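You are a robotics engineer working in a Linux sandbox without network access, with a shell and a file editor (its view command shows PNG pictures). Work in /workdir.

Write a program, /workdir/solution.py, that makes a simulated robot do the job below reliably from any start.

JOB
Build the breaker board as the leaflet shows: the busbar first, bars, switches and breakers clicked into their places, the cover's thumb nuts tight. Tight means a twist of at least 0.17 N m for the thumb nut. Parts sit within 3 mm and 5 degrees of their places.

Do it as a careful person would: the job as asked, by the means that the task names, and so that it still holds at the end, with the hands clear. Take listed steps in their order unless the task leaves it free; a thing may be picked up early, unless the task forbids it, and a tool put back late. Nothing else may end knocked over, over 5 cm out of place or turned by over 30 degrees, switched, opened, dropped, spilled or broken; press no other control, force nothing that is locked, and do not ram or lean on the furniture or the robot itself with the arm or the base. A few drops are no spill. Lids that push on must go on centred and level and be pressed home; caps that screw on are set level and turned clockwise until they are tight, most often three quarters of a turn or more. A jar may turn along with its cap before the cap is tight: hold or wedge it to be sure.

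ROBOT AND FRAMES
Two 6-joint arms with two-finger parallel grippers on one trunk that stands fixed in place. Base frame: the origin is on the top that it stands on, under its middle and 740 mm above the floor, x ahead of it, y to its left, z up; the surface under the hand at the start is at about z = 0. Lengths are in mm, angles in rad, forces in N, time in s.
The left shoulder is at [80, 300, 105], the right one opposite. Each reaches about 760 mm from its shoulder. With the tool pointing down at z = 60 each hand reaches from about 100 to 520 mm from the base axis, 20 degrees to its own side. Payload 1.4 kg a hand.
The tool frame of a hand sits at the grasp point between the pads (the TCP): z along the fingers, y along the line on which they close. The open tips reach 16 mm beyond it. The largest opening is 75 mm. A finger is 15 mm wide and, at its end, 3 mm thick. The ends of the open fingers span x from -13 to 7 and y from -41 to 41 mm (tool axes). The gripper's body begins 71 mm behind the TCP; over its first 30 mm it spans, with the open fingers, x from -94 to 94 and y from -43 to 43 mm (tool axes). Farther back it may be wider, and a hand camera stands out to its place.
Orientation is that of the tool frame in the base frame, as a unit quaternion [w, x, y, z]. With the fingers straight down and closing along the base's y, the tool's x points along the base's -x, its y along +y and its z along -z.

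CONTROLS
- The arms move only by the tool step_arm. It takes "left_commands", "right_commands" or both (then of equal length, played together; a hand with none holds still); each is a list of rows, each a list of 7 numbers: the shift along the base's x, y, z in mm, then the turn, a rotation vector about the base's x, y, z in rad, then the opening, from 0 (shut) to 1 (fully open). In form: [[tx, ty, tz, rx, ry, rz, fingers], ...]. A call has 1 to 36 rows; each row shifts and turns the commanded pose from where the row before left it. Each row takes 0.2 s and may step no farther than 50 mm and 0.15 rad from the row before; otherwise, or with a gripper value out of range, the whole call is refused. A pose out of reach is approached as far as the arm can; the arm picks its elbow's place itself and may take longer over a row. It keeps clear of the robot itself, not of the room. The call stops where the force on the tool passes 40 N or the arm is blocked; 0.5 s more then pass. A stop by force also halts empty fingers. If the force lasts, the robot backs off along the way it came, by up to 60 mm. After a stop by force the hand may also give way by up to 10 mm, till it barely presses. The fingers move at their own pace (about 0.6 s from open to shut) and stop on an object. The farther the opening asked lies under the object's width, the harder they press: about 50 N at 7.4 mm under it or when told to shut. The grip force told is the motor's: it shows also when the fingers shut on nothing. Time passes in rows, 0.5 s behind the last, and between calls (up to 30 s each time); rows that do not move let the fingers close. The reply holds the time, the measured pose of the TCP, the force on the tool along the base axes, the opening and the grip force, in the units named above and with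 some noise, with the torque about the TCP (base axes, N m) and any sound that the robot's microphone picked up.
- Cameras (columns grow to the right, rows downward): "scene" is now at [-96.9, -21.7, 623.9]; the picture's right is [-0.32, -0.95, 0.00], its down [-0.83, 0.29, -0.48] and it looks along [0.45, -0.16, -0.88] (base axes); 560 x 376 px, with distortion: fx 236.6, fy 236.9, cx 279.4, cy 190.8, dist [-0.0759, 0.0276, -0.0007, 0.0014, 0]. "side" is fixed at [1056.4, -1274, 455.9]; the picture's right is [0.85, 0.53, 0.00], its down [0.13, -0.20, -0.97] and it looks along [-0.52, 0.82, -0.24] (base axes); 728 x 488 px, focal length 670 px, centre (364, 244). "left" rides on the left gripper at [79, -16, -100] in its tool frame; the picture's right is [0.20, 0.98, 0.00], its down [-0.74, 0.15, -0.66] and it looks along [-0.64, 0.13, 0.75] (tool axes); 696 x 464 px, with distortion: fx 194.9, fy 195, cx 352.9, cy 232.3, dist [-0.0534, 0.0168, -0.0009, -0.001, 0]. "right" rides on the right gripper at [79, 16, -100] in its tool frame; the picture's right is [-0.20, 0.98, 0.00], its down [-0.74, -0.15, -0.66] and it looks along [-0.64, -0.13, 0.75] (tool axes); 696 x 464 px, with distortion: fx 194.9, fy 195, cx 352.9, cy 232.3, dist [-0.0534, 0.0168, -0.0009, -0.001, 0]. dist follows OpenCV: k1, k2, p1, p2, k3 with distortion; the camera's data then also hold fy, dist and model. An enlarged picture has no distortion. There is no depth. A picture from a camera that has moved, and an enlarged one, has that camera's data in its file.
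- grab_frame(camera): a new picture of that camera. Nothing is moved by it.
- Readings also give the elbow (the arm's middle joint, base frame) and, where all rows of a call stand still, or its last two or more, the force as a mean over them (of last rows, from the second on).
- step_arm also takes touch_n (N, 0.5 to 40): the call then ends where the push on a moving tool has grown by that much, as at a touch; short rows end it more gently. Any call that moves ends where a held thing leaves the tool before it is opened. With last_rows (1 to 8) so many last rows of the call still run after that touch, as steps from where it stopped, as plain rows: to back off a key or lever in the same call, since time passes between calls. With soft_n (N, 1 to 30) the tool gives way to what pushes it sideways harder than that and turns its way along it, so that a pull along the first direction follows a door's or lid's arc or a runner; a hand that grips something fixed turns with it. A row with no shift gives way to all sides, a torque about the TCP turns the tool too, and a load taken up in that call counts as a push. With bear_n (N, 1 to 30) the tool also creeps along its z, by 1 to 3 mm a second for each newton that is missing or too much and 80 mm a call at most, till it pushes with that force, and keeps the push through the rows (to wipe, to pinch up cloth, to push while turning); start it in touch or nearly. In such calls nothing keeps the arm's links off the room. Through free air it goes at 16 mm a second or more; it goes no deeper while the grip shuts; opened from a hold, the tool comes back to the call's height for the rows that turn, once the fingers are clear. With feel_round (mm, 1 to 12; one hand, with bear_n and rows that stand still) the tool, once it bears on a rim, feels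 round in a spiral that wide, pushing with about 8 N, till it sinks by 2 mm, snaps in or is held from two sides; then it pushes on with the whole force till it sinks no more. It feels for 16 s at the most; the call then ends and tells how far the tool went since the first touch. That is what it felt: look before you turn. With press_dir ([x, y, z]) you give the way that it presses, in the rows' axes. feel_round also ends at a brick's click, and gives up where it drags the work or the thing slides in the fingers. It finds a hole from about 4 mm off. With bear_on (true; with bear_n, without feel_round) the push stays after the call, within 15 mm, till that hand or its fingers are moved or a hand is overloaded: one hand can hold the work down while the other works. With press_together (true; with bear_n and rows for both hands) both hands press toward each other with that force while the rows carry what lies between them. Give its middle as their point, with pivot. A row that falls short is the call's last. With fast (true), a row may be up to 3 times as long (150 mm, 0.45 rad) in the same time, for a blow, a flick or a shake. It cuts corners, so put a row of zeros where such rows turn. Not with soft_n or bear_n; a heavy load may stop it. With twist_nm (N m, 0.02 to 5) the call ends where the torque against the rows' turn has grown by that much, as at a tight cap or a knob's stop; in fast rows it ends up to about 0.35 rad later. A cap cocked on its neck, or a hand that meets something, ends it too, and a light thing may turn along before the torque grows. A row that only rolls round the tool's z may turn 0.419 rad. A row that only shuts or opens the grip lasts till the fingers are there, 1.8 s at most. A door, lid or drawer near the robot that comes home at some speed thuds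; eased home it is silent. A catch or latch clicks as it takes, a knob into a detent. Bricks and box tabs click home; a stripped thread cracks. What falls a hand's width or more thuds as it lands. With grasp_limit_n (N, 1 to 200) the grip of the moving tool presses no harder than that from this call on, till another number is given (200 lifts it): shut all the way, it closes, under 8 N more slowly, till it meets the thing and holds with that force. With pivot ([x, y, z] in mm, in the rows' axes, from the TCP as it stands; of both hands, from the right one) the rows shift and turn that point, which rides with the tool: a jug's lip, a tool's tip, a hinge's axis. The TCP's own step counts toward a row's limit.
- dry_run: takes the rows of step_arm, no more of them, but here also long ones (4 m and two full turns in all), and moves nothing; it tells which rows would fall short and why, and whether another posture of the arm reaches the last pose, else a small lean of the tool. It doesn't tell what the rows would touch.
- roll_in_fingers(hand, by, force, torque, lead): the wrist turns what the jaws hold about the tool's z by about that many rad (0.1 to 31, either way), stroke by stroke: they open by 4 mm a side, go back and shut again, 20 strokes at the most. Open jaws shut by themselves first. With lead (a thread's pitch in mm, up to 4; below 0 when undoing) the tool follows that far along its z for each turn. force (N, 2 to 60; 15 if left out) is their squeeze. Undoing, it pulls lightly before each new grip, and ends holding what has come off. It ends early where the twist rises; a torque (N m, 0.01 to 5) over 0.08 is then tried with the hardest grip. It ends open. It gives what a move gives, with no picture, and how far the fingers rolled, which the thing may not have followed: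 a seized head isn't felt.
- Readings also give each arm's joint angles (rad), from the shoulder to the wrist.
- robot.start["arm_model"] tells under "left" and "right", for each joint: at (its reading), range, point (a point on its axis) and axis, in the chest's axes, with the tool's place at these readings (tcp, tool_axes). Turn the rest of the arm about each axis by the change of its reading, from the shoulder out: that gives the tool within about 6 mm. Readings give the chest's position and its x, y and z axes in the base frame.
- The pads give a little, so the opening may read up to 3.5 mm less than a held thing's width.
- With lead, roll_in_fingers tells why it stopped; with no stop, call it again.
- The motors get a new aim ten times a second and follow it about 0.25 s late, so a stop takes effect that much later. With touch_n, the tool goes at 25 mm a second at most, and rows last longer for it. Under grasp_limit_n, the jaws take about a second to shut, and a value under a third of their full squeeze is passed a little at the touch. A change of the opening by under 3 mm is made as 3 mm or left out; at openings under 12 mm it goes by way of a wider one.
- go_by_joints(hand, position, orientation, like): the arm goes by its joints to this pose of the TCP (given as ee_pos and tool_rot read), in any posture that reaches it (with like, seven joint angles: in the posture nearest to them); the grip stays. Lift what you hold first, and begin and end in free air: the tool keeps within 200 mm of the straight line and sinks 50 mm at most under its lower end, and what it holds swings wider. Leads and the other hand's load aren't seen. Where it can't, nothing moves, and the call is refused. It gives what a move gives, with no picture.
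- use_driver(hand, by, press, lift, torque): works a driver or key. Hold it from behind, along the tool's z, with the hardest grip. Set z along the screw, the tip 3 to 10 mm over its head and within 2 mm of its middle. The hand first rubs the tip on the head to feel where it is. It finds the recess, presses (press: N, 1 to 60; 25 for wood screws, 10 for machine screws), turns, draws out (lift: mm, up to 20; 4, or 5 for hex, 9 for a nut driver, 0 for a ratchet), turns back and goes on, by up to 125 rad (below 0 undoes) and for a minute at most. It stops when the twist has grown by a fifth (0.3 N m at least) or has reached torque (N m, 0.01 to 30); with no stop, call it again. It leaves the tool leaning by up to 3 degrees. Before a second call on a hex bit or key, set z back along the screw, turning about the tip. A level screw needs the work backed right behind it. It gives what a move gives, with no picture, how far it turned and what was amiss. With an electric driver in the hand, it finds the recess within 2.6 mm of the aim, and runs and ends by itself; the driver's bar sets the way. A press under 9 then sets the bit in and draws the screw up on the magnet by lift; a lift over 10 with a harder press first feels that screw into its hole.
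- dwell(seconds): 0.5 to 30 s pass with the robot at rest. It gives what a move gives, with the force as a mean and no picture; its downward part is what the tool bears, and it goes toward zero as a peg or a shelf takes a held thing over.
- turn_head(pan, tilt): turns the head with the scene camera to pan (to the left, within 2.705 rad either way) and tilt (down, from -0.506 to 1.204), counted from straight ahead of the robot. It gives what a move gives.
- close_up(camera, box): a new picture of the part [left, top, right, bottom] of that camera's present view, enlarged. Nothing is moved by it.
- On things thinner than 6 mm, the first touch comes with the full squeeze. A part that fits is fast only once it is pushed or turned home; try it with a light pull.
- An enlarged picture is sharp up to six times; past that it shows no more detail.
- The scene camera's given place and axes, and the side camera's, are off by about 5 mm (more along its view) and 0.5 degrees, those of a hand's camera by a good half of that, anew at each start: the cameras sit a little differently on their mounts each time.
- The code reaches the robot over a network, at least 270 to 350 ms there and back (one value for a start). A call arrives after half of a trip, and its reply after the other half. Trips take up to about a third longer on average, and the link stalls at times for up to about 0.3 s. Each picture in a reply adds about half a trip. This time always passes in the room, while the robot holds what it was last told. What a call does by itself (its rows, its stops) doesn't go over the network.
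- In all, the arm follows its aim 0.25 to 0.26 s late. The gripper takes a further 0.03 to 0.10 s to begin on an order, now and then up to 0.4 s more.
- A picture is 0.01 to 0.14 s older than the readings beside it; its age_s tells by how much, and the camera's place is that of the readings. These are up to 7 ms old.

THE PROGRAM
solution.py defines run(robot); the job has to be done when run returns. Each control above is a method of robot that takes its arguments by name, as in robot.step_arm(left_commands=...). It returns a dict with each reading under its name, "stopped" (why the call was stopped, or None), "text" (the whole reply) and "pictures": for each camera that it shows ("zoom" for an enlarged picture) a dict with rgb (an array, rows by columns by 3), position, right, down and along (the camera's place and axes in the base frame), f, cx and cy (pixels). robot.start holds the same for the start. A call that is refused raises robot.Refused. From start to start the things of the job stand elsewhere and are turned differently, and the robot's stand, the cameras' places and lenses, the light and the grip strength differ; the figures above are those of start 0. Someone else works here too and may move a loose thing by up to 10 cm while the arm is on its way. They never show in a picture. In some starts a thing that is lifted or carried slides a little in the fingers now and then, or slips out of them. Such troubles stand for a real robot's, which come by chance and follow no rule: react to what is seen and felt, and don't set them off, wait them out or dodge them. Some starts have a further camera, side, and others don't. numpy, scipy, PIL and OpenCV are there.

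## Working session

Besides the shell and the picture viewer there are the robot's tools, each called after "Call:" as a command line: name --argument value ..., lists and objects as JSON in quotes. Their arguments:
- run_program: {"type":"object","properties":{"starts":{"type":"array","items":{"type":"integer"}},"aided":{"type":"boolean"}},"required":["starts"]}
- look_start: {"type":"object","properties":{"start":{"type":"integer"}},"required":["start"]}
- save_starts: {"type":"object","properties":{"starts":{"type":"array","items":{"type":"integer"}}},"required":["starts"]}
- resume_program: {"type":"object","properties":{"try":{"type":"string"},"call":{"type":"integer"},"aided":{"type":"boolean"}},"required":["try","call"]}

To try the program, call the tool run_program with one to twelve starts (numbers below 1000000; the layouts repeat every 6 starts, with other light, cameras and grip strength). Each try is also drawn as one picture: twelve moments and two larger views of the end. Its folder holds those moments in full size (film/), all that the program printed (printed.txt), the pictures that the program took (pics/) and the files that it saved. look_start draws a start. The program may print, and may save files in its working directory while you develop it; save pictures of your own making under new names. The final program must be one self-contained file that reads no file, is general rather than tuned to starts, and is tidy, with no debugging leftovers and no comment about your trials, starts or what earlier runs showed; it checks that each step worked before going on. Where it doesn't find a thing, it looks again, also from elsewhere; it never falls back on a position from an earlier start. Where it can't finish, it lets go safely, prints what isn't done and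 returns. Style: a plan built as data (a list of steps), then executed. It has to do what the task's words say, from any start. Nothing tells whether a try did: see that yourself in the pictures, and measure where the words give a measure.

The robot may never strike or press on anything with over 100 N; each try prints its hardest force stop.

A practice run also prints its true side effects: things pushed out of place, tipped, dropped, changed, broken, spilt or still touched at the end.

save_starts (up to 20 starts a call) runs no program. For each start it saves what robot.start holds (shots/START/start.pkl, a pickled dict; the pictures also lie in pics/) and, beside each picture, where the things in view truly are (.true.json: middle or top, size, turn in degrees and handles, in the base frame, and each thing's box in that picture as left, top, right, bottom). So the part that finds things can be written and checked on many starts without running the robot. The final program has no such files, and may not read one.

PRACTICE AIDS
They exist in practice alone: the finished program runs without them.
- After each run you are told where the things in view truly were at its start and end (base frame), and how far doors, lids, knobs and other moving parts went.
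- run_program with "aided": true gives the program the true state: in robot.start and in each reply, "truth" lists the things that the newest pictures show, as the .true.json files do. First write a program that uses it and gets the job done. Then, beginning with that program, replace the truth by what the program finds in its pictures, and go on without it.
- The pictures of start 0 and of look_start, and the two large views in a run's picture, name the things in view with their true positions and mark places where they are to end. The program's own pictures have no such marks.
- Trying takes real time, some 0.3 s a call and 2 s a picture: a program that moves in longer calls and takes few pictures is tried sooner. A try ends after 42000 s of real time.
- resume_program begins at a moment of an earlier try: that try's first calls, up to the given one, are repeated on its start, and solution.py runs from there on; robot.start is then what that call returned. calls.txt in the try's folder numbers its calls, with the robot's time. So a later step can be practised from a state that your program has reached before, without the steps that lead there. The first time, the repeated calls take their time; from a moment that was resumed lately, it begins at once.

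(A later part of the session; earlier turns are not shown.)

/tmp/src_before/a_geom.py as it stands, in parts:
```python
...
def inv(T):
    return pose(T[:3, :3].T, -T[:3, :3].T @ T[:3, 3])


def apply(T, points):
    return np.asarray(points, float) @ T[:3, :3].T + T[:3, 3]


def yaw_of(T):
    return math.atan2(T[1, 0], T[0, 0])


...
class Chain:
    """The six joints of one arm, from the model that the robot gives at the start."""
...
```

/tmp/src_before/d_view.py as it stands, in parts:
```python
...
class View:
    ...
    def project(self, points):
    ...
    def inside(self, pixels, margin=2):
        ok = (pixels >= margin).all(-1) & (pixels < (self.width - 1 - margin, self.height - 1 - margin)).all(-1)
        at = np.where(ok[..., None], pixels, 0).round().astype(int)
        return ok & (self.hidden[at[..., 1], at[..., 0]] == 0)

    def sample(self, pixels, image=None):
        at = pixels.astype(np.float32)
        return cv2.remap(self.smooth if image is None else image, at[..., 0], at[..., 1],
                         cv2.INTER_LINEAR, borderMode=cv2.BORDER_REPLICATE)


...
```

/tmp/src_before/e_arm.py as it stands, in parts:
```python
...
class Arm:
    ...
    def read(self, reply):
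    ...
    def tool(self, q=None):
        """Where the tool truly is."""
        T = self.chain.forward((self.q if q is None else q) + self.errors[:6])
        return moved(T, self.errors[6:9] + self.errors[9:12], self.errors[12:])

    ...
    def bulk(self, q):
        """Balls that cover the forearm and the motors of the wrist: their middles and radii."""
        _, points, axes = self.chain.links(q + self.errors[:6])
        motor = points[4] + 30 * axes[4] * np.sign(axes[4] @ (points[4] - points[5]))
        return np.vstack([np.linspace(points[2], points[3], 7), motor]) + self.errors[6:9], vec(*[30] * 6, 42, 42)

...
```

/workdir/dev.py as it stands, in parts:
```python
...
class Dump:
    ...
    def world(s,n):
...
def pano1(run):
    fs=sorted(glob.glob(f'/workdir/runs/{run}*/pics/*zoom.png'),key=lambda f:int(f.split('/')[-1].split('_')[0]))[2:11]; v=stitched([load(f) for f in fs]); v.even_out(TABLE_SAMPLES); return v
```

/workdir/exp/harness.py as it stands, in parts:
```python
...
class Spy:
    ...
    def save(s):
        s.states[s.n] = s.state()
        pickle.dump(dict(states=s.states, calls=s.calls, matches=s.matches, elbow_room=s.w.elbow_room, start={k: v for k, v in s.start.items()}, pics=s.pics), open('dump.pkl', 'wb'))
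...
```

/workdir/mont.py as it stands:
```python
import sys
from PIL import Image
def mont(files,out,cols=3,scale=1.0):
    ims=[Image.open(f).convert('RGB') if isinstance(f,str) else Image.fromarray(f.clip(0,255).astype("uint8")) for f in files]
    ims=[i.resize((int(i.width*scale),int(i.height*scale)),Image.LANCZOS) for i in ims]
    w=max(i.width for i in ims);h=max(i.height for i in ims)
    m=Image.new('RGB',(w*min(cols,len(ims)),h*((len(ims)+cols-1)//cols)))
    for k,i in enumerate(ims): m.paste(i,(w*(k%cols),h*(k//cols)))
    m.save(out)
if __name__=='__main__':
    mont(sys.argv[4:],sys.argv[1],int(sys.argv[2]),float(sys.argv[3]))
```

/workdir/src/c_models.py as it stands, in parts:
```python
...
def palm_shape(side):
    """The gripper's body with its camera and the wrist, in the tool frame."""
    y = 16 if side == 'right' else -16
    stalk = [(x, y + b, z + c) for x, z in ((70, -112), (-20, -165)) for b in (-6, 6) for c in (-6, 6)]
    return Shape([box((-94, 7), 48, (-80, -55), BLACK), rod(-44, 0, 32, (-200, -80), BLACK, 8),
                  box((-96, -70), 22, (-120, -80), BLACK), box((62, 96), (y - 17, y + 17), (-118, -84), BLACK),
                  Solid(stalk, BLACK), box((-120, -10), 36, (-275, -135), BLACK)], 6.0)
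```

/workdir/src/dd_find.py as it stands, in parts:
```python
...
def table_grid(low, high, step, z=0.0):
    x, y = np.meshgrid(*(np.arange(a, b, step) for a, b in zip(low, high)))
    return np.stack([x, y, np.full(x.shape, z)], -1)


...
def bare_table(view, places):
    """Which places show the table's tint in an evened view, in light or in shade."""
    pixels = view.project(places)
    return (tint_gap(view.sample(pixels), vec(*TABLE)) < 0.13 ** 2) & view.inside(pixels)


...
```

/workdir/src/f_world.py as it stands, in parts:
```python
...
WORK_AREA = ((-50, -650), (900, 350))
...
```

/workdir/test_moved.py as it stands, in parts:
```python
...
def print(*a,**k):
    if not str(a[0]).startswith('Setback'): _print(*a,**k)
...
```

```bash
cd /workdir && cat src/e_arm.py
```

```text
# ---------------------------------------------------------------- arms

FRICTION = vec(4, 22, 16, 13, 14, 14) / 1000       # how far each joint trails its command, rad
STIFFNESS = vec(80, 85, 72, 10, 10, 10) * 1000     # N mm / rad
FIRST_SPREAD = np.diag(np.r_[[0.015, 0.015, 0.015, 0.04, 0.04, 0.04], [8, 8, 2], np.zeros(6)] ** 2)
FULL_OPENING = 75.0


class Trouble(Exception):
    """A step cannot be done this way."""


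def tool_reading(reply, side):
    w, x, y, z = reply[side + '_tool_rot']
    return pose(Rotation.from_quat([x, y, z, w]).as_matrix(), reply[side + '_ee_pos'])


def zoom_on(robot, camera, view, points, most):
    """An enlarged picture of the part of a view that holds these points."""
    pixels = view.project(points)
    size = vec(view.width, view.height)
    half = size / 2 * min(1.0, max(1 / most, (np.ptp(pixels, axis=0) / size).max()))
    middle = np.clip((pixels.min(0) + pixels.max(0)) / 2, half, size - half)
    frame = [float(v) for v in (*np.maximum(middle - half, 0), *np.minimum(middle + half, size))]
    zoom = View(robot.close_up(camera=camera, box=frame)['pictures']['zoom'])
    zoom.T = view.T @ inv(view.told) @ zoom.told
    return zoom


def panorama(robot, camera, T=None):
    """All that a camera sees, put together from nine enlarged pictures."""
    frame = View(robot.grab_frame(camera=camera)['pictures'][camera])
    tiles = []
    for i, j in sorted(itertools.product(range(3), repeat=2), key=lambda ij: abs(ij[0] - 1) + abs(ij[1] - 1)):
        part = (0.32 * vec(i, j, i, j) + (0, 0, 0.36, 0.36)) * ([frame.width, frame.height] * 2)
        tiles.append(robot.close_up(camera=camera, box=[float(v) for v in part.round(1)])['pictures']['zoom'])
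    view = stitched(tiles)
    if T is not None:
        view.T = T @ inv(frame.told) @ view.told
    return view


class Arm:
    """One arm. It learns from its camera how its readings err, and leads its joints through their friction."""

    def __init__(self, robot, side):
        self.robot, self.side = robot, side
        self.chain = Chain(robot.start['arm_model'][side], vec(*robot.start['chest position']))
        self.mount = inv(tool_reading(robot.start, side)) @ View(robot.start['pictures'][side]).told
        self.eyes = []                              # where the camera was told to be, in the tool's frame as read
        self.errors = np.zeros(15)                  # six joints, the base's shift, the tool's shift and turn
        self.spread = FIRST_SPREAD.copy()
        self.lag = np.zeros(6)                      # command less reading, joint by joint
        self.grip = FULL_OPENING
        self.held, self.grasp, self.width_held = None, None, 0.0
        self.heard = collections.Counter()          # 'snap' as a catch takes, 'pop' as one lets go
        self.q = None
        self.read(robot.start)
        self.forget(1.0)
        self.home = self.q.copy()

    def read(self, reply):
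        coarse = vec(*reply[self.side + '_joint angles'])[Chain.USED]
        T, J = self.chain.jacobian(coarse)
        fine = J[:3] * 0.0003 ** 2
        miss = vec(*reply[self.side + '_ee_pos']) - T[:3, 3]
        q = coarse + fine.T @ np.linalg.solve(fine @ J[:3].T + 0.1 ** 2 * np.eye(3), miss)
        if self.q is not None:
            self.forget(np.abs(q - self.q).max())
        self.q, self.reading = q, tool_reading(reply, self.side)
        self.stopped = bool(reply.get('stopped')) or 'hand out of reach' in reply.get('text', '')
        self.force = vec(*reply.get(self.side + '_mean force', reply[self.side + '_wrist_force']))
        self.torque = vec(*reply[self.side + '_torque'])
        self.opening = reply[self.side + '_width']
        self.heard.update(re.findall('snap|pop', str(reply.get('heard'))))
        if self.held:
            self.held.T = self.tool() @ self.held.in_hand

    def forget(self, turned):
        """What was learned about the tool's local error fades as the joints turn."""
        keep = math.exp(-turned / 0.6 - 0.01)
        fade = np.r_[np.ones(9), np.full(6, keep)]
        self.errors *= fade
        self.spread *= np.outer(fade, fade)
        self.spread[9:, 9:] += (1 - keep ** 2) * doubt(1.5, 0.5)

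    def tool(self, q=None):
        """Where the tool truly is."""
        T = self.chain.forward((self.q if q is None else q) + self.errors[:6])
        return moved(T, self.errors[6:9] + self.errors[9:12], self.errors[12:])

    def angles(self, T, near=None):
        """The readings at which the tool truly has the pose T."""
        bare = moved(T, -self.errors[6:9] - self.errors[9:12], -self.errors[12:])
        q = self.chain.inverse(bare, None if near is None else near + self.errors[:6])
        return None if q is None else q - self.errors[:6]

    def influence(self, point):
        """How the errors shift and turn a point that rides with the tool."""
        T, J = self.chain.jacobian(self.q + self.errors[:6])
        carry = np.eye(6)
        carry[:3, 3:] = -skew(point - T[:3, 3])
        return carry @ np.hstack([J, np.eye(6)[:, :3], np.eye(6)])

    def hold(self, thing, grasp):
        self.held, self.grasp, self.width_held = thing, grasp, self.opening
        thing.in_hand = inv(self.tool()) @ thing.T

    def bodies(self):
        T = self.tool()
        return [(fingers_shape(round(self.opening)), T), (palm_shape(self.side), T)]

    def skeleton(self, q):
        """Points along the links, from the shoulder to the fingers."""
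        T, points, _ = self.chain.links(q)
        joints = np.vstack([points[1:5], T[:3, 3]])
        return np.linspace(joints[:-1], joints[1:], 7).reshape(-1, 3)

    def bulk(self, q):
        """Balls that cover the forearm and the motors of the wrist: their middles and radii."""
        _, points, axes = self.chain.links(q + self.errors[:6])
        motor = points[4] + 30 * axes[4] * np.sign(axes[4] @ (points[4] - points[5]))
        return np.vstack([np.linspace(points[2], points[3], 7), motor]) + self.errors[6:9], vec(*[30] * 6, 42, 42)

    def room(self, T, near=None):
        """How far from their limits the joints are at a pose of the tool; below 0 where it is out of reach."""
        return self.chain.room(self.angles(T, near))

    def inward(self, T):
        return unit((self.chain.points[0] - T[:3, 3]) * (1, 1, 0))

    def lifted(self, T, height, near=None):
        """The pose so much higher; at the edge of its reach the tool leans outward as well."""
        axis = np.cross(UP, self.inward(T))
        poses = (moved(T, height * UP, axis * lean) for lean in np.arange(0, 0.5, 0.035))
        return next((P for P in poses if self.room(P, near) > 0.025), T)

    def snap(self, *regions, most=4):
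        """A picture from the hand once it has come to rest, and an enlarged one of each set of points."""
        for count in range(5):
            view = View(self.robot.grab_frame(camera=self.side)['pictures'][self.side])
            self.eyes.append((inv(self.reading) @ view.told)[:3, 3])
            usual = np.linalg.norm(self.eyes[-1] - np.median(self.eyes, axis=0)) < 1.1
            if usual or count and np.linalg.norm(self.eyes[-1] - self.eyes[-2]) < 0.3:
                break
            self.squeeze(self.grip)
        view.T = self.tool() @ self.mount
        return [view] + [zoom_on(self.robot, self.side, view, points, most) for points in regions]

    def play(self, aims, grips=None, rest=1, free=True, **options):
        """Commands these joint angles one after the other."""
        expected, aim = self.q, self.q + self.lag
        grips = [self.grip] * len(aims) if grips is None else grips
        rows, T = [], self.chain.forward(aim)
        for aim, self.grip in zip(aims, grips):
            goal = self.chain.forward(aim)
            d, w = gap(T, goal)
            count = int(max(np.linalg.norm(d) / 48, np.linalg.norm(w) / 0.145)) + 1
            rows += [[*map(float, d / count), *map(float, w / count), self.grip / FULL_OPENING]] * count
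            T, expected = goal, np.clip(expected, aim - FRICTION, aim + FRICTION)
        rows += [[0.0] * 6 + [self.grip / FULL_OPENING]] * rest
        trust = np.clip(0.5 + 4 * np.ptp([self.q + self.lag, *aims], axis=0), 0, 0.9)
        for first in range(0, len(rows), 36):
            self.read(self.robot.step_arm(**{self.side + '_commands': rows[first:first + 36]}, **options))
            if self.stopped:
                self.lag = np.zeros(6)
            if self.held and self.opening < self.width_held - 3:
                self.held = None
                raise Trouble('a part has slipped out of the fingers')
            if self.stopped:
                return
        self.lag = aim - self.q
        if free:
            self.lag = np.clip(self.lag + trust * (self.q - expected), -1.6 * FRICTION, 1.6 * FRICTION)

    def deflection(self, force=(0, 0, 0), torque=(0, 0, 0)):
        """How far the commands must lead the joints for the tool to exert this force (N) and torque (N m)."""
        return self.chain.jacobian(self.q)[1].T @ np.r_[force, 1000 * np.asarray(torque)] / STIFFNESS

    def lead(self, route):
        """Commands for a route of joint angles, each ahead of its joint by the friction."""
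        lag, last, aims = np.clip(self.lag, -FRICTION, FRICTION), self.q.copy(), []
        for q in route:
            moving = np.abs(q - last) > 0.002
            lag = np.where(moving, FRICTION * np.sign(q - last), lag)
            last = np.where(moving, q, last)
            aims.append(last + lag)
        return aims

    def line(self, goal, step):
        """The joint angles along a straight line from the tool to the goal."""
        here, q, route = self.tool(), self.q, []
        d, w = gap(here, goal)
        count = int(max(np.linalg.norm(d), 300 * np.linalg.norm(w)) / step) + 1
        for k in range(count):
            q = self.angles(between(here, goal, (k + 1) / count), q)
            if self.chain.room(q) < -0.03:
                raise Trouble('the hand does not reach there')
            route.append(q)
        return route

    def slide(self, goal, step=12, **options):
        self.play(self.lead(self.line(goal, step)), **options)

    def rise(self, height):
        self.slide(self.lifted(self.tool(), height, self.q), 8)

    def squeeze(self, opening):
        self.play([self.q + self.lag], [min(opening, FULL_OPENING)], rest=2, free=False)

    def tipped(self, q, rise):
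        """The angles q with the shoulder alone turned so that the tool rises by so many mm."""
        rate = self.chain.jacobian(q)[1][2, 1]
        return q + np.eye(6)[1] * rise / rate

    def dip(self, depth, push=4.0):
        """Lowers the tool by the shoulder alone, which keeps its line best, till it is down or is pushed back."""
        goal = self.tool()[2, 3] - depth
        for _ in range(5):
            drop = min(self.tool()[2, 3] - goal, 13)
            step, lag = self.tipped(self.q, -drop) - self.q, 0.2 * self.lag
            lag[1] = max(FRICTION[1], self.lag[1] * np.sign(step[1])) * np.sign(step[1])
            rows = int(drop) // 2 + 1
            self.play([self.q + lag + step * (k + 1) / rows for k in range(rows)], rest=2, free=False)
            if self.tool()[2, 3] < goal + 1 or self.force[2] > push or self.stopped:
                break

    def press(self, force):
        self.play([self.q + self.deflection(force=-force * UP)], rest=2, free=False)

    def twist(self, torque):
        """Twists clockwise about the upright, a little at a time; tells whether it meets with this torque."""
        for _ in range(6):
            lead = self.deflection(torque=min(self.torque[2] - 1.3 * torque, 0) * UP)
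            self.play([self.q + self.lag + lead], rest=3, free=False)
            log('    twist', np.round(100 * self.torque), self.force)  #DBG
            if self.torque[2] > torque:
                return True
        return False

    def relax(self):
        self.play(np.linspace(self.q + self.lag, self.q, 7)[1:], rest=2, free=False)

    def line_up(self, goal, weights, above):
        """Settles so far above a goal that a dip will take the tool through it."""
        q = self.angles(goal, self.q)
        if self.chain.room(q) < 0:
            raise Trouble('the hand does not reach there')
        hover = self.tool(self.tipped(q, above))
        d, w = gap(self.tool(), hover)
        if np.linalg.norm(d) > 4 or np.linalg.norm(w) > 0.03:
            self.slide(hover, 6)
        swing = self.chain.jacobian(q)[1][:, 1]
        level = np.eye(6) - np.outer(swing / swing[2], np.eye(6)[2])
        self.settle(hover, np.vstack([weights @ level, np.eye(6)[2] / (0.7 * above)]))

    def settle(self, goal, weights, tries=16):
        """Nudges as few joints as it takes till the weighted miss from the goal is small; tells whether it is."""
        for k in range(tries + 1):
            miss = weights @ np.concatenate(gap(self.tool(), goal))
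            if np.linalg.norm(miss) < max(1, 0.25 * (k - 2)):
                return True
            if k == tries or self.stopped or np.linalg.norm(self.force) > 16:
                return False
            J = weights @ self.chain.jacobian(self.q + self.errors[:6])[1]
            options = []
            for chosen in itertools.product((0, 1), repeat=6):
                A = J * chosen
                step = np.linalg.solve(A.T @ A + 100 * np.eye(6), A.T @ miss)
                scatter = 0.0015 ** 2 * (A * A).sum()
                options.append((((miss - A @ step) ** 2).sum() + scatter, chosen, step))
            _, chosen, step = min(options[1:], key=lambda option: option[0])
            way = np.sign(step)
            ahead = np.maximum(self.lag * way, 0.8 * FRICTION)
            self.play([self.q + np.where(chosen, step + way * ahead, 0.2 * self.lag)])


def tolerance(tool, frame, shifts, turns):
    """Weights for a miss of the tool, from what a frame that rides with it may be off: mm and degrees, own axes."""
    carry = np.eye(6)
    carry[:3, 3:] = -skew(frame[:3, 3] - tool[:3, 3])
    own = np.kron(np.eye(2), frame[:3, :3].T)
    return np.diag(1 / np.r_[np.ones(3) * shifts, np.radians(np.ones(3) * turns)]) @ own @ carry
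```

```bash
cd /workdir && ls runs/061_start135 runs/061_start135/film; grep -h "leant" runs/061_start13[45]/log.txt | cut -c1-420 | head -5; grep -l "leant" runs/*/log.txt runs/*/printed.txt 2>/dev/null | head -30
```

```text
runs/061_start135:
calls.txt
dump.pkl
film
film.png
log.txt
pics
printed.txt
solution.py

runs/061_start135/film:
00_0s.png
01_80s.png
02_167s.png
03_260s.png
04_405s.png
05_767s.png
06_920s.png
07_1256s.png
08_1429s.png
09_1762s.png
10_2144s.png
11_2272s.png
[916]    ! step_arm stopped in row 14 (left hand): the arm was blocked (forearm on something outside); the commanded pose is now the measured one ['the left forearm leant on something, up to 34 N', 'hardest press of base, trunk or arm so far: 34 N', 'stops so far: 1', 'stopped in row 14 (left hand): the arm was blocked (forearm on something outside); the commanded pose is now the measured one']
[917]    ! step_arm stopped in row 7 (left hand): the arm was blocked (forearm on something outside); the commanded pose is now the measured one ['the left forearm leant on something, up to 45 N', 'hardest press of base, trunk or arm so far: 40 N', 'stops so far: 2', 'stopped in row 7 (left hand): the arm was blocked (forearm on something outside); the commanded pose is now the measured one']
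[918]    ! step_arm stopped in row 21 (left hand): the force on the tool passed its limit at 40 N (the readings are from after the stop); the commanded pose is now the measured one ['the left forearm leant on something, up to 15 N', 'hardest press of base, trunk or arm so far: 40 N', 'stops so far: 3, the hardest at 40 N', 'stopped in row 21 (left hand): the force on the tool passed its limit at 40 N (the readings ar
[1027]    ! step_arm stopped in row 2 (left hand): the arm was blocked (forearm on something outside); the commanded pose is now the measured one ['the left forearm leant on something, up to 40 N', 'hardest press of base, trunk or arm so far: 40 N', 'stops so far: 1', 'stopped in row 2 (left hand): the arm was blocked (forearm on something outside); the commanded pose is now the measured one']
[1031]    ! step_arm stopped in row 2 (left hand): the arm was blocked; the commanded pose is now the measured one ['the left forearm leant on something, up to 43 N', 'hardest press of base, trunk or arm so far: 41 N', 'stops so far: 2', 'stopped in row 2 (left hand): the arm was blocked; the commanded pose is now the measured one']
runs/043_start87/log.txt
runs/061_start134/log.txt
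runs/061_start135/log.txt
```

```bash
cd /workdir && python3 mont.py /tmp/m.png 2 1.0 runs/061_start135/film/10_2144s.png runs/061_start134/film/1[01]_*.png runs/061_start134/film/09_*.png; grep -h "leant" runs/043_start87/log.txt | cut -c1-300
```

```text
[218]    ! step_arm stopped in row 29 (left hand): the held thing left the tool; the commanded pose is now the measured one ['the left forearm leant on something, up to 7 N', 'stopped in row 29 (left hand): the held thing left the tool; the commanded pose is now the measured one']
```

View /tmp/m.png

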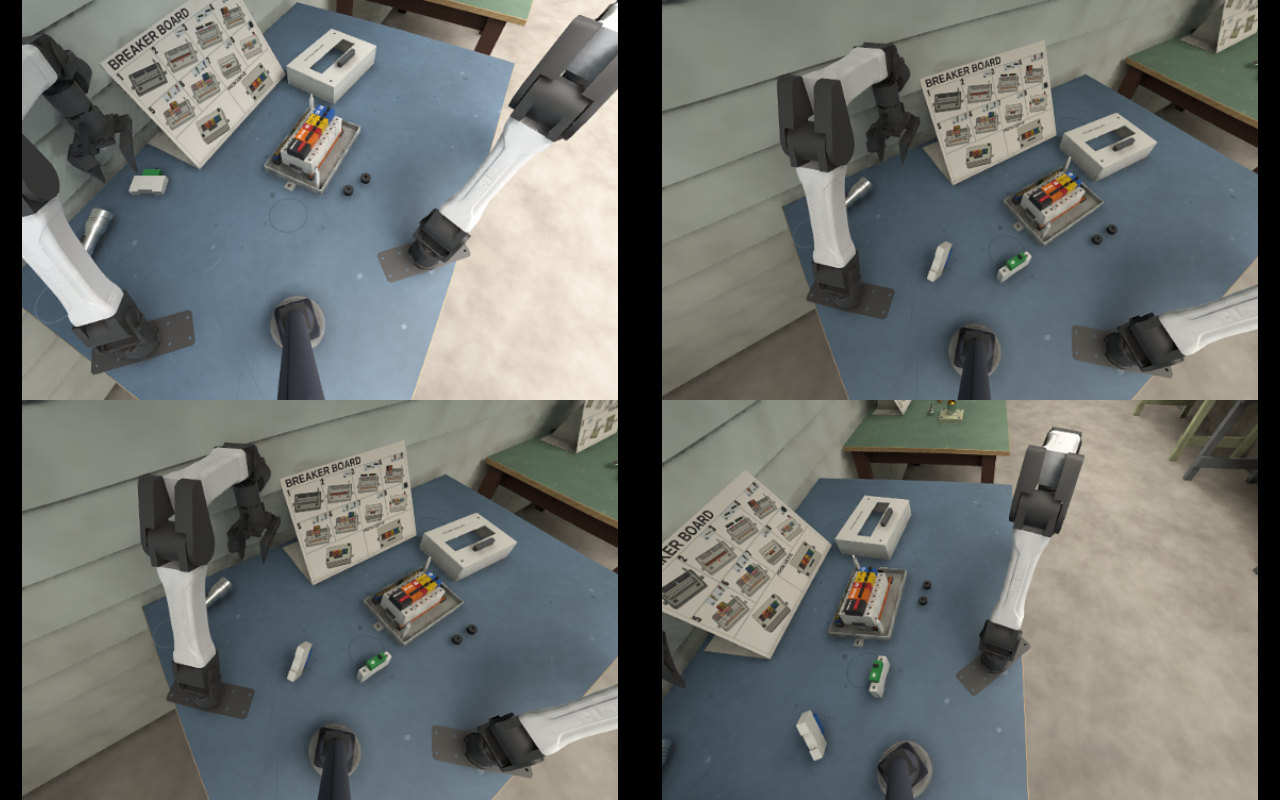

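```bash
cd /workdir && cat src/c_models.py | sed -n 1,113p; ls shots | tr '\n' ' '; ls shots/0/pics
```

```text
# ---------------------------------------------------------------- the kit and the robot, in mm

GREY, DARK, STEEL, SLOT = (170, 170, 165), (85, 85, 90), (135, 135, 130), (60, 60, 60)
WHITE, BLACK, SHADE, MATT = (225, 225, 220), (50, 48, 50), finish((60, 66, 70), 1), finish((42, 43, 47), 1)
BRASS, SCREW = finish((175, 140, 60), 0.35), finish((200, 200, 205), 0.5)
COPPER = finish((228, 120, 50), (0.62, 0.4, 0.25))
PAINT = {'black': BLACK, 'orange': (228, 125, 55), 'red': (200, 55, 55),
         'yellow': (230, 195, 45), 'blue': (50, 100, 195), 'green': (55, 150, 80)}
PITCH, SCREW_PITCH = 18.0, 9.42
POST = vec(102, 62)
FINGERTIP = 16.0
NUT_WIDTH = 24.2


def board_shape():
    """x runs along the rail, y towards the holders of the bars, z up from the table."""
    solids = [box(116, 81, (0, 4.3), GREY), box(94, 17, (28.8, 30.2), STEEL), box(91.7, 14.4, (4, 28.8), GREY, 2)]
    for k in range(10):
        x = (k - 4.5) * PITCH
        solids.append(box((x - 5.45, x + 5.45), 2.45, (30.2, 30.25), SLOT))
    for a in (-1, 1):
        x = a * 48
        solids += [box((a * 116.1, a * 113), 81, (0, 22.1), GREY, 1), box(116, (a * 81, a * 77.9), (0, 22.1), GREY, 1),
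                   box((a * 116, a * 138), 11.8, (0, 3), GREY), box((a * 90.7, a * 94.2), 17, (30, 41.7), DARK, 0.6),
                   box((x - 41.4, x + 41.4), (54.5, 73.5), (4, 18), DARK, 0.6),
                   box((a * 88.7, a * 91.7), (-43.4, -29.4), (4, 14), DARK, 0.6),
                   rod(*a * POST, 5.7, (4, 73), WHITE), rod(*a * POST, 3.1, (73, 87), GREY)]
        for b in (-1, 1):
            solids += [box((a * 70, a * 91.7), (-36.4 + b * 7, -36.4 + b * 4.05), (4, 14), DARK, 0.6),
                       box((x + b * 41.4, x + b * 38.4), (54.5, 73.5), (18, 22), DARK, 0.6)]
            solids += [box((x + b * 12, x + b * 41.4), (64 + c * 9.5, 64 + c * 6.5), (18, 22), DARK, 0.6)
                       for c in (-1, 1)]
    return Shape(solids, 3.0)


def module_shape(colour, slots):
    """A switch or a breaker: a white body with a notch for the rail, a coloured nose and a lever."""
    half = slots * PITCH / 2 - 0.3
    lever = PAINT['red'] if colour == 'black' else BLACK
    return Shape([box(half, 42, (4.4, 46), WHITE, 0.5), box(half, (18.5, 42), (0, 6), WHITE, 0.5),
                  box(half, (-42, -18.5), (0, 6), WHITE, 0.5), box(half - 0.07, 22.4, (46, 66.2), PAINT[colour], 0.5),
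                  box(half - 3, (-11.4, -4.7), (66.2, 74.1), lever, 1.4)], 2.0)


def bar_shape(colour):
    screws = [rod(k * SCREW_PITCH, 0, 2.7, (18.6, 19.9), SCREW) for k in range(-3, 4)]
    base = box(38.1, 6.1, (0, 12.6), finish(PAINT[colour], gloss=1.7), 1)
    return Shape([base, box(34.2, 3.95, (12.6, 18.6), BRASS, 0.3), *screws], 1.5)


def busbar_shape():
    teeth = [box((x - 4, x + 4), 0.8, (14, 19.8), COPPER) for x in (np.arange(10) - 4.5) * PITCH]
    return Shape([box(88, 3.5, (0, 14), finish(PAINT['orange'], gloss=1.7), 1.1), *teeth], 2.0)


def cover_shape():
    solids = [box(39.7, (-54.5, -40.5), (64, 81.5), (105, 105, 105), 1.5)]
    for a in (-1, 1):
        solids += [box(120, (a * 23.25, a * 85), (61, 64), WHITE), box((a * 91.2, a * 120), 85, (61, 64), WHITE),
                   box(120, (a * 82, a * 85), (0.5, 64), WHITE), box((a * 117, a * 120), 85, (0.5, 64), WHITE),
                   box(117, (a * 81.9, a * 82), (0.5, 61), SHADE), box((a * 116.9, a * 117), 82, (0.5, 61), SHADE),
                   rod(*a * POST, 4, (64, 64.05), SLOT)]
    return Shape(solids, 3.0)


def nut_shape(colour):
    """A twelve-sided knob on a collar, with two of its flats across y."""
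    angles = (np.arange(12) + 0.5) * math.tau / 12
    ring = lambda radius, z: [(radius * math.cos(a), radius * math.sin(a), z) for a in angles]
    knob = Solid(ring(8, 3.7) + ring(12.38, 4.7) + ring(12.38, 16.7) + ring(11.6, 17.85), colour)
    hole = [rod(0, 0, 3.3, z, (15, 15, 15)) for z in ((-0.05, 0), (17.85, 17.9))]
    return Shape([knob, Solid(ring(8, 0) + ring(8, 3.7), colour), *hole], 1.2)


def leaflet_shape():
    panel = [(x, y + t, z) for x in (-210, 210) for y, z in ((-96, 0), (38, 265)) for t in (0, 3)]
    return Shape([Solid(panel, WHITE), box(210, (-93, 96), (0, 2), GREY)], 8.0)


def stand_shape():
    """The head's pole and the feet of both arms, in the base frame."""
    ring = np.arange(8) * math.tau / 8
    pole = [(x + 22 * math.cos(a), 22 * math.sin(a), z) for x, z in ((0, 60), (-135, 500)) for a in ring]
    solids = [rod(0, 0, 56, (0, 10), GREY), rod(0, 0, 44, (10, 75), BLACK), Solid(pole, BLACK)]
    for y in (-300, 300):
        solids += [rod(60, y, 58, (0, 140), BLACK), box((22, 98), (y - 105, y + 105), (0, 6), BLACK)]
    return Shape(solids, 8.0)


@functools.lru_cache(maxsize=None)
def fingers_shape(opening, spacing=4.0):
    """Both fingers in the tool frame, each by its cross-sections: z, near and far edge, inner and outer face."""
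    sections = [(FINGERTIP, 3.9, -4.7, 0, 3.4), (8.4, 5.5, -15.4, 0, 4.2), (-9.4, 5.1, -29.2, 0.2, 7.4),
                (-55, 5.5, -65.3, 3.2, 26.2)]
    solids = []
    for a in (-1, 1):
        rings = [[(x, a * (opening / 2 + y), z)
                  for x, y in ((near, inner), (near, outer), (far, inner + 0.5 * (z < 12)), (far, inner + 2.6))]
                 for z, near, far, inner, outer in sections]
        solids += [Solid(low + high, (55, 55, 57)) for low, high in zip(rings, rings[1:])]
    return Shape(solids, spacing)


@functools.lru_cache(maxsize=None)
def palm_shape(side):
    """The gripper's body with its camera and the wrist, in the tool frame."""
    y = 16 if side == 'right' else -16
    stalk = [(x, y + b, z + c) for x, z in ((70, -112), (-20, -165)) for b in (-6, 6) for c in (-6, 6)]
    return Shape([box((-94, 7), 48, (-80, -55), BLACK), rod(-44, 0, 32, (-200, -80), BLACK, 8),
                  box((-96, -70), 22, (-120, -80), BLACK), box((62, 96), (y - 17, y + 17), (-118, -84), BLACK),
                  Solid(stalk, BLACK), box((-120, -10), 36, (-275, -135), BLACK)], 6.0)
0 1 10 11 12 13 14 15 16 17 2 3 4 5 6 7 8 9 000_left.json
000_left.png
000_left.true.json
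000_right.json
000_right.png
000_right.true.json
000_scene.json
000_scene.png
000_scene.true.json
000_side.json
000_side.png
000_side.true.json
```

```bash
cd /workdir && python3 mont.py /tmp/m.png 3 0.8 shots/{0,1,2,3,4,5}/pics/000_scene.png
```

```text
(no output)
```

View /tmp/m.png

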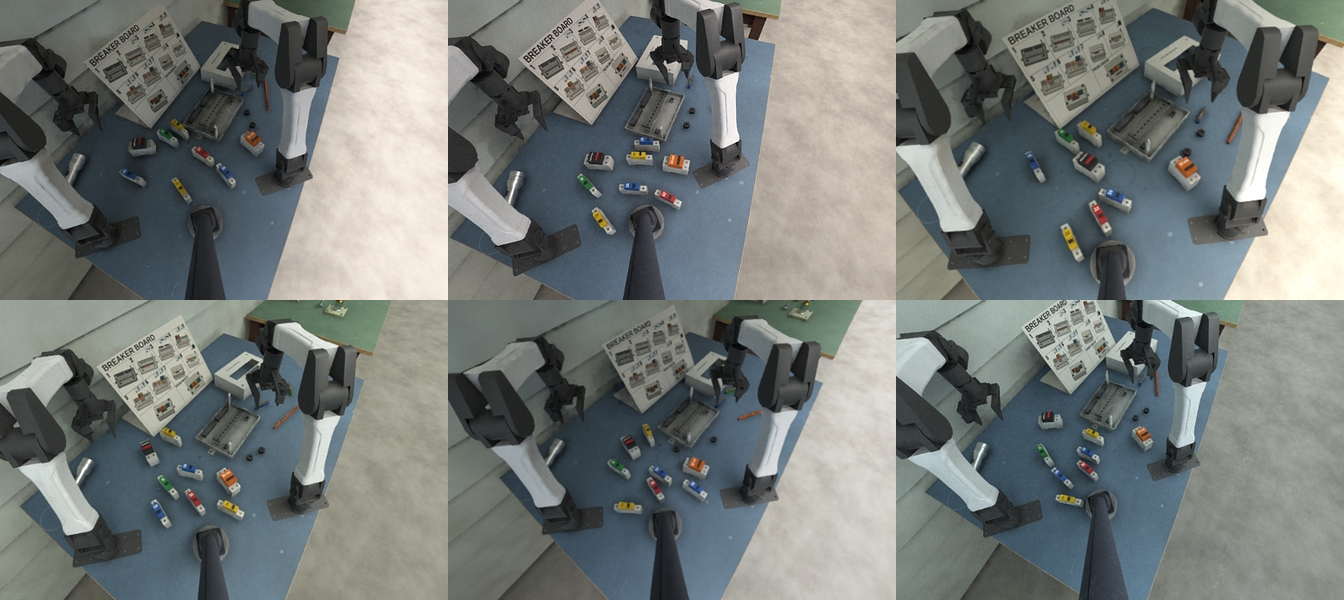

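```bash
cd /workdir && cat > w1.py <<'E'
exec(open('dev.py').read())
ims=[]
for s in (132,133,135):
    D=Dump(f'061_start{s}'); v=pano1(f'061_start{s}')
    places=table_grid((-300,-900),(1100,800),4); im=v.sample(v.project(places)).clip(0,255).astype('u1')*v.inside(v.project(places))[...,None].astype('u1')
    pl=table_grid(*WORK_AREA,10)
    _, labels, stats, _ = cv2.connectedComponentsWithStats(cv2.medianBlur(bare_table(v, pl).astype(np.uint8), 3))
    P=pl[labels == 1 + stats[1:, cv2.CC_STAT_AREA].argmax()][:, :2]; H=ConvexHull(P)
    im=np.ascontiguousarray(im); cv2.polylines(im,[((P[H.vertices]-(-300,-900))/4).astype('i4')],True,(255,0,0),1)
    print(s,P[H.vertices].tolist())
    w=D.world(30); L=[t for t in w.fixed if t.kind.name=='leaflet'][0]; print('leaflet',L.T[:3,3],np.degrees(yaw_of(L.T)))
    cv2.polylines(im,[((apply(L.T,[(-210,-96,0),(210,-96,0),(210,96,0),(-210,96,0)])[:,:2]-(-300,-900))/4).astype('i4')],True,(255,255,0),1)
    ims.append(np.ascontiguousarray(im[::-1]))
Image.fromarray(cv2.resize(np.hstack(ims),None,fx=1.3,fy=1.3)).save('/tmp/m.png')
E
python3 w1.py
```

```text
132 [[-50.0, 260.0], [-50.0, -300.0], [260.0, -620.0], [300.0, -650.0], [810.0, -650.0], [890.0, -570.0], [890.0, -190.0], [560.0, 320.0], [480.0, 340.0], [0.0, 340.0], [-30.0, 310.0], [-40.0, 290.0]]
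leaflet [627.47  16.59   0.  ] -44.999549807935985
133 [[-50.0, 290.0], [-50.0, -360.0], [130.0, -540.0], [300.0, -650.0], [830.0, -650.0], [890.0, -590.0], [890.0, -250.0], [610.0, 150.0], [420.0, 340.0], [0.0, 340.0]]
leaflet [637.69 -31.59   0.  ] -46.09796412411147
135 [[-50.0, -290.0], [260.0, -650.0], [830.0, -650.0], [890.0, -590.0], [890.0, -430.0], [560.0, 320.0], [500.0, 340.0], [0.0, 340.0], [-50.0, 290.0]]
leaflet [644.61  55.31   0.  ] -45.5207806196428
```

View /tmp/m.png

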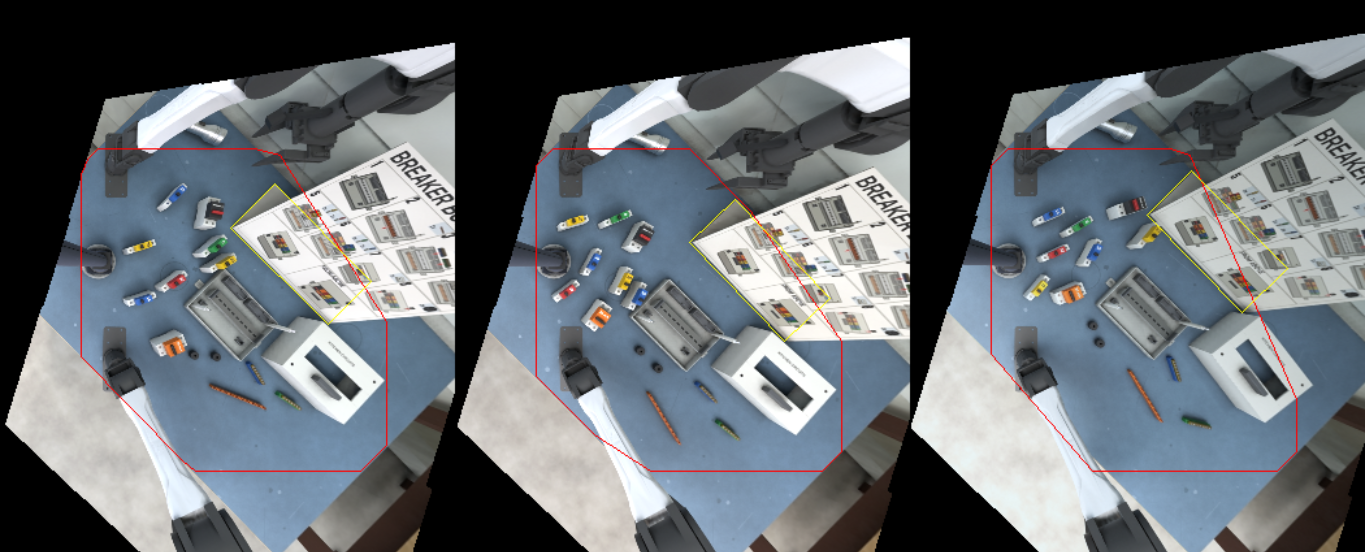

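```bash
cd /workdir && cat > w2.py <<'E'
exec(open('dev.py').read())
import sys
def reach(w,a,q,L):
    T=a.tool(q); m,r=a.bulk(q); I=inv(L.T)
    return (apply(I,m)[:,1]+r).max().round(), apply(I@T,palm_shape(a.side).skin)[:,1].max().round()
for run in sys.argv[1:]:
    D=Dump(run); w=D.world(30); L=[t for t in w.fixed if t.kind.name=='leaflet'][0]; a=w.arms[1]
    print(run,'leaflet n',(L.T[:3,3]@L.T[:3,1]).round(),'home',reach(w,a,a.home,L))
    out=[]
    for n,name,k,r in D.calls:
        if name=='step_arm' and 'left_commands' in k and n>20:
            q=np.array(r['left_joint angles'])[Chain.USED]; out.append((max(reach(w,a,q,L)),n,reach(w,a,q,L),'leant' in r['text']))
    print('   ',sorted(out,reverse=True)[:4],[o for o in out if o[3]])
E
python3 w2.py 061_start13{2,3,4,5,6,7} 2>&1 | sed 's/np.float64//g'
```

```text
061_start132 leaflet n 455.0 home ((158.0), (149.0))
    [((163.0), 920, ((163.0), (155.0)), False), ((163.0), 919, ((163.0), (154.0)), False), ((159.0), 515, ((159.0), (152.0)), False), ((157.0), 879, ((157.0), (146.0)), False)] []
061_start133 leaflet n 438.0 home ((111.0), (111.0))
    [((163.0), 390, ((121.0), (163.0)), False), ((162.0), 442, ((120.0), (162.0)), False), ((151.0), 393, ((108.0), (151.0)), False), ((148.0), 445, ((104.0), (148.0)), False)] []
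061_start134 leaflet n 504.0 home ((115.0), (104.0))
    [((136.0), 917, ((136.0), (128.0)), True), ((133.0), 916, ((133.0), (125.0)), True), ((125.0), 1020, ((124.0), (125.0)), False), ((124.0), 1019, ((124.0), (124.0)), False)] [((133.0), 916, ((133.0), (125.0)), True), ((136.0), 917, ((136.0), (128.0)), True), ((-51.0), 918, ((-128.0), (-51.0)), True)]
061_start135 leaflet n 499.0 home ((116.0), (107.0))
    [((141.0), 1088, ((141.0), (133.0)), True), ((139.0), 1121, ((139.0), (132.0)), True), ((139.0), 1116, ((139.0), (130.0)), True), ((139.0), 1087, ((139.0), (131.0)), True)] [((135.0), 1021, ((135.0), (127.0)), True), ((136.0), 1024, ((136.0), (129.0)), True), ((138.0), 1025, ((138.0), (131.0)), True), ((139.0), 1026, ((139.0), (132.0)), True), ((134.0), 1027, ((134.0), (126.0)), True), ((136.0), 1030, ((136.0), (130.0)), True), ((134.0), 1031, ((134.0), (128.0)), True), ((133.0), 1032, ((133.0), (128.0)), True), ((133.0), 1033, ((133.0), (127.0)), True), ((132.0), 1034, ((132.0), (120.0)), True), ((134.0), 1047, ((134.0), (126.0)), True), ((136.0), 1050, ((136.0), (128.0)), True), ((137.0), 1051, ((137.0), (129.0)), True), ((138.0), 1052, ((138.0), (130.0)), True), ((134.0), 1053, ((134.0), (126.0)), True), ((133.0), 1056, ((133.0), (126.0)), True), ((132.0), 1058, ((132.0), (124.0)), True), ((124.0), 1059, ((124.0), (114.0)), True), ((134.0), 1082, ((134.0), (126.0)), True), ((136.0), 1085, ((136.0), (129.0)), True), ((137.0), 1086, ((137.0), (130.0)), True), ((139.0), 1087, ((139.0), (131.0)), True), ((141.0), 1088, ((141.0), (133.0)), True), ((134.0), 1089, ((134.0), (126.0)), True), ((134.0), 1091, ((134.0), (126.0)), True), ((136.0), 1094, ((136.0), (130.0)), True), ((133.0), 1095, ((133.0), (127.0)), True), ((133.0), 1096, ((133.0), (127.0)), True), ((133.0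), 1097, ((133.0), (126.0)), True), ((133.0), 1098, ((133.0), (126.0)), True), ((134.0), 1111, ((134.0), (126.0)), True), ((136.0), 1114, ((136.0), (128.0)), True), ((137.0), 1115, ((137.0), (129.0)), True), ((139.0), 1116, ((139.0), (130.0)), True), ((134.0), 1117, ((134.0), (126.0)), True), ((136.0), 1120, ((136.0), (129.0)), True), ((139.0), 1121, ((139.0), (132.0)), True), ((137.0), 1122, ((137.0), (129.0)), True), ((133.0), 1123, ((133.0), (125.0)), True), ((132.0), 1124, ((132.0), (124.0)), True), ((124.0), 1125, ((124.0), (115.0)), True)]
061_start136 leaflet n 473.0 home ((143.0), (133.0))
    [((149.0), 281, ((149.0), (142.0)), False), ((147.0), 660, ((147.0), (138.0)), False), ((146.0), 1251, ((146.0), (139.0)), False), ((145.0), 1638, ((145.0), (136.0)), False)] []
061_start137 leaflet n 492.0 home ((128.0), (118.0))
    [((132.0), 543, ((132.0), (123.0)), False), ((131.0), 425, ((131.0), (123.0)), False), ((130.0), 672, ((130.0), (121.0)), False), ((128.0), 746, ((128.0), (118.0)), False)] []
```

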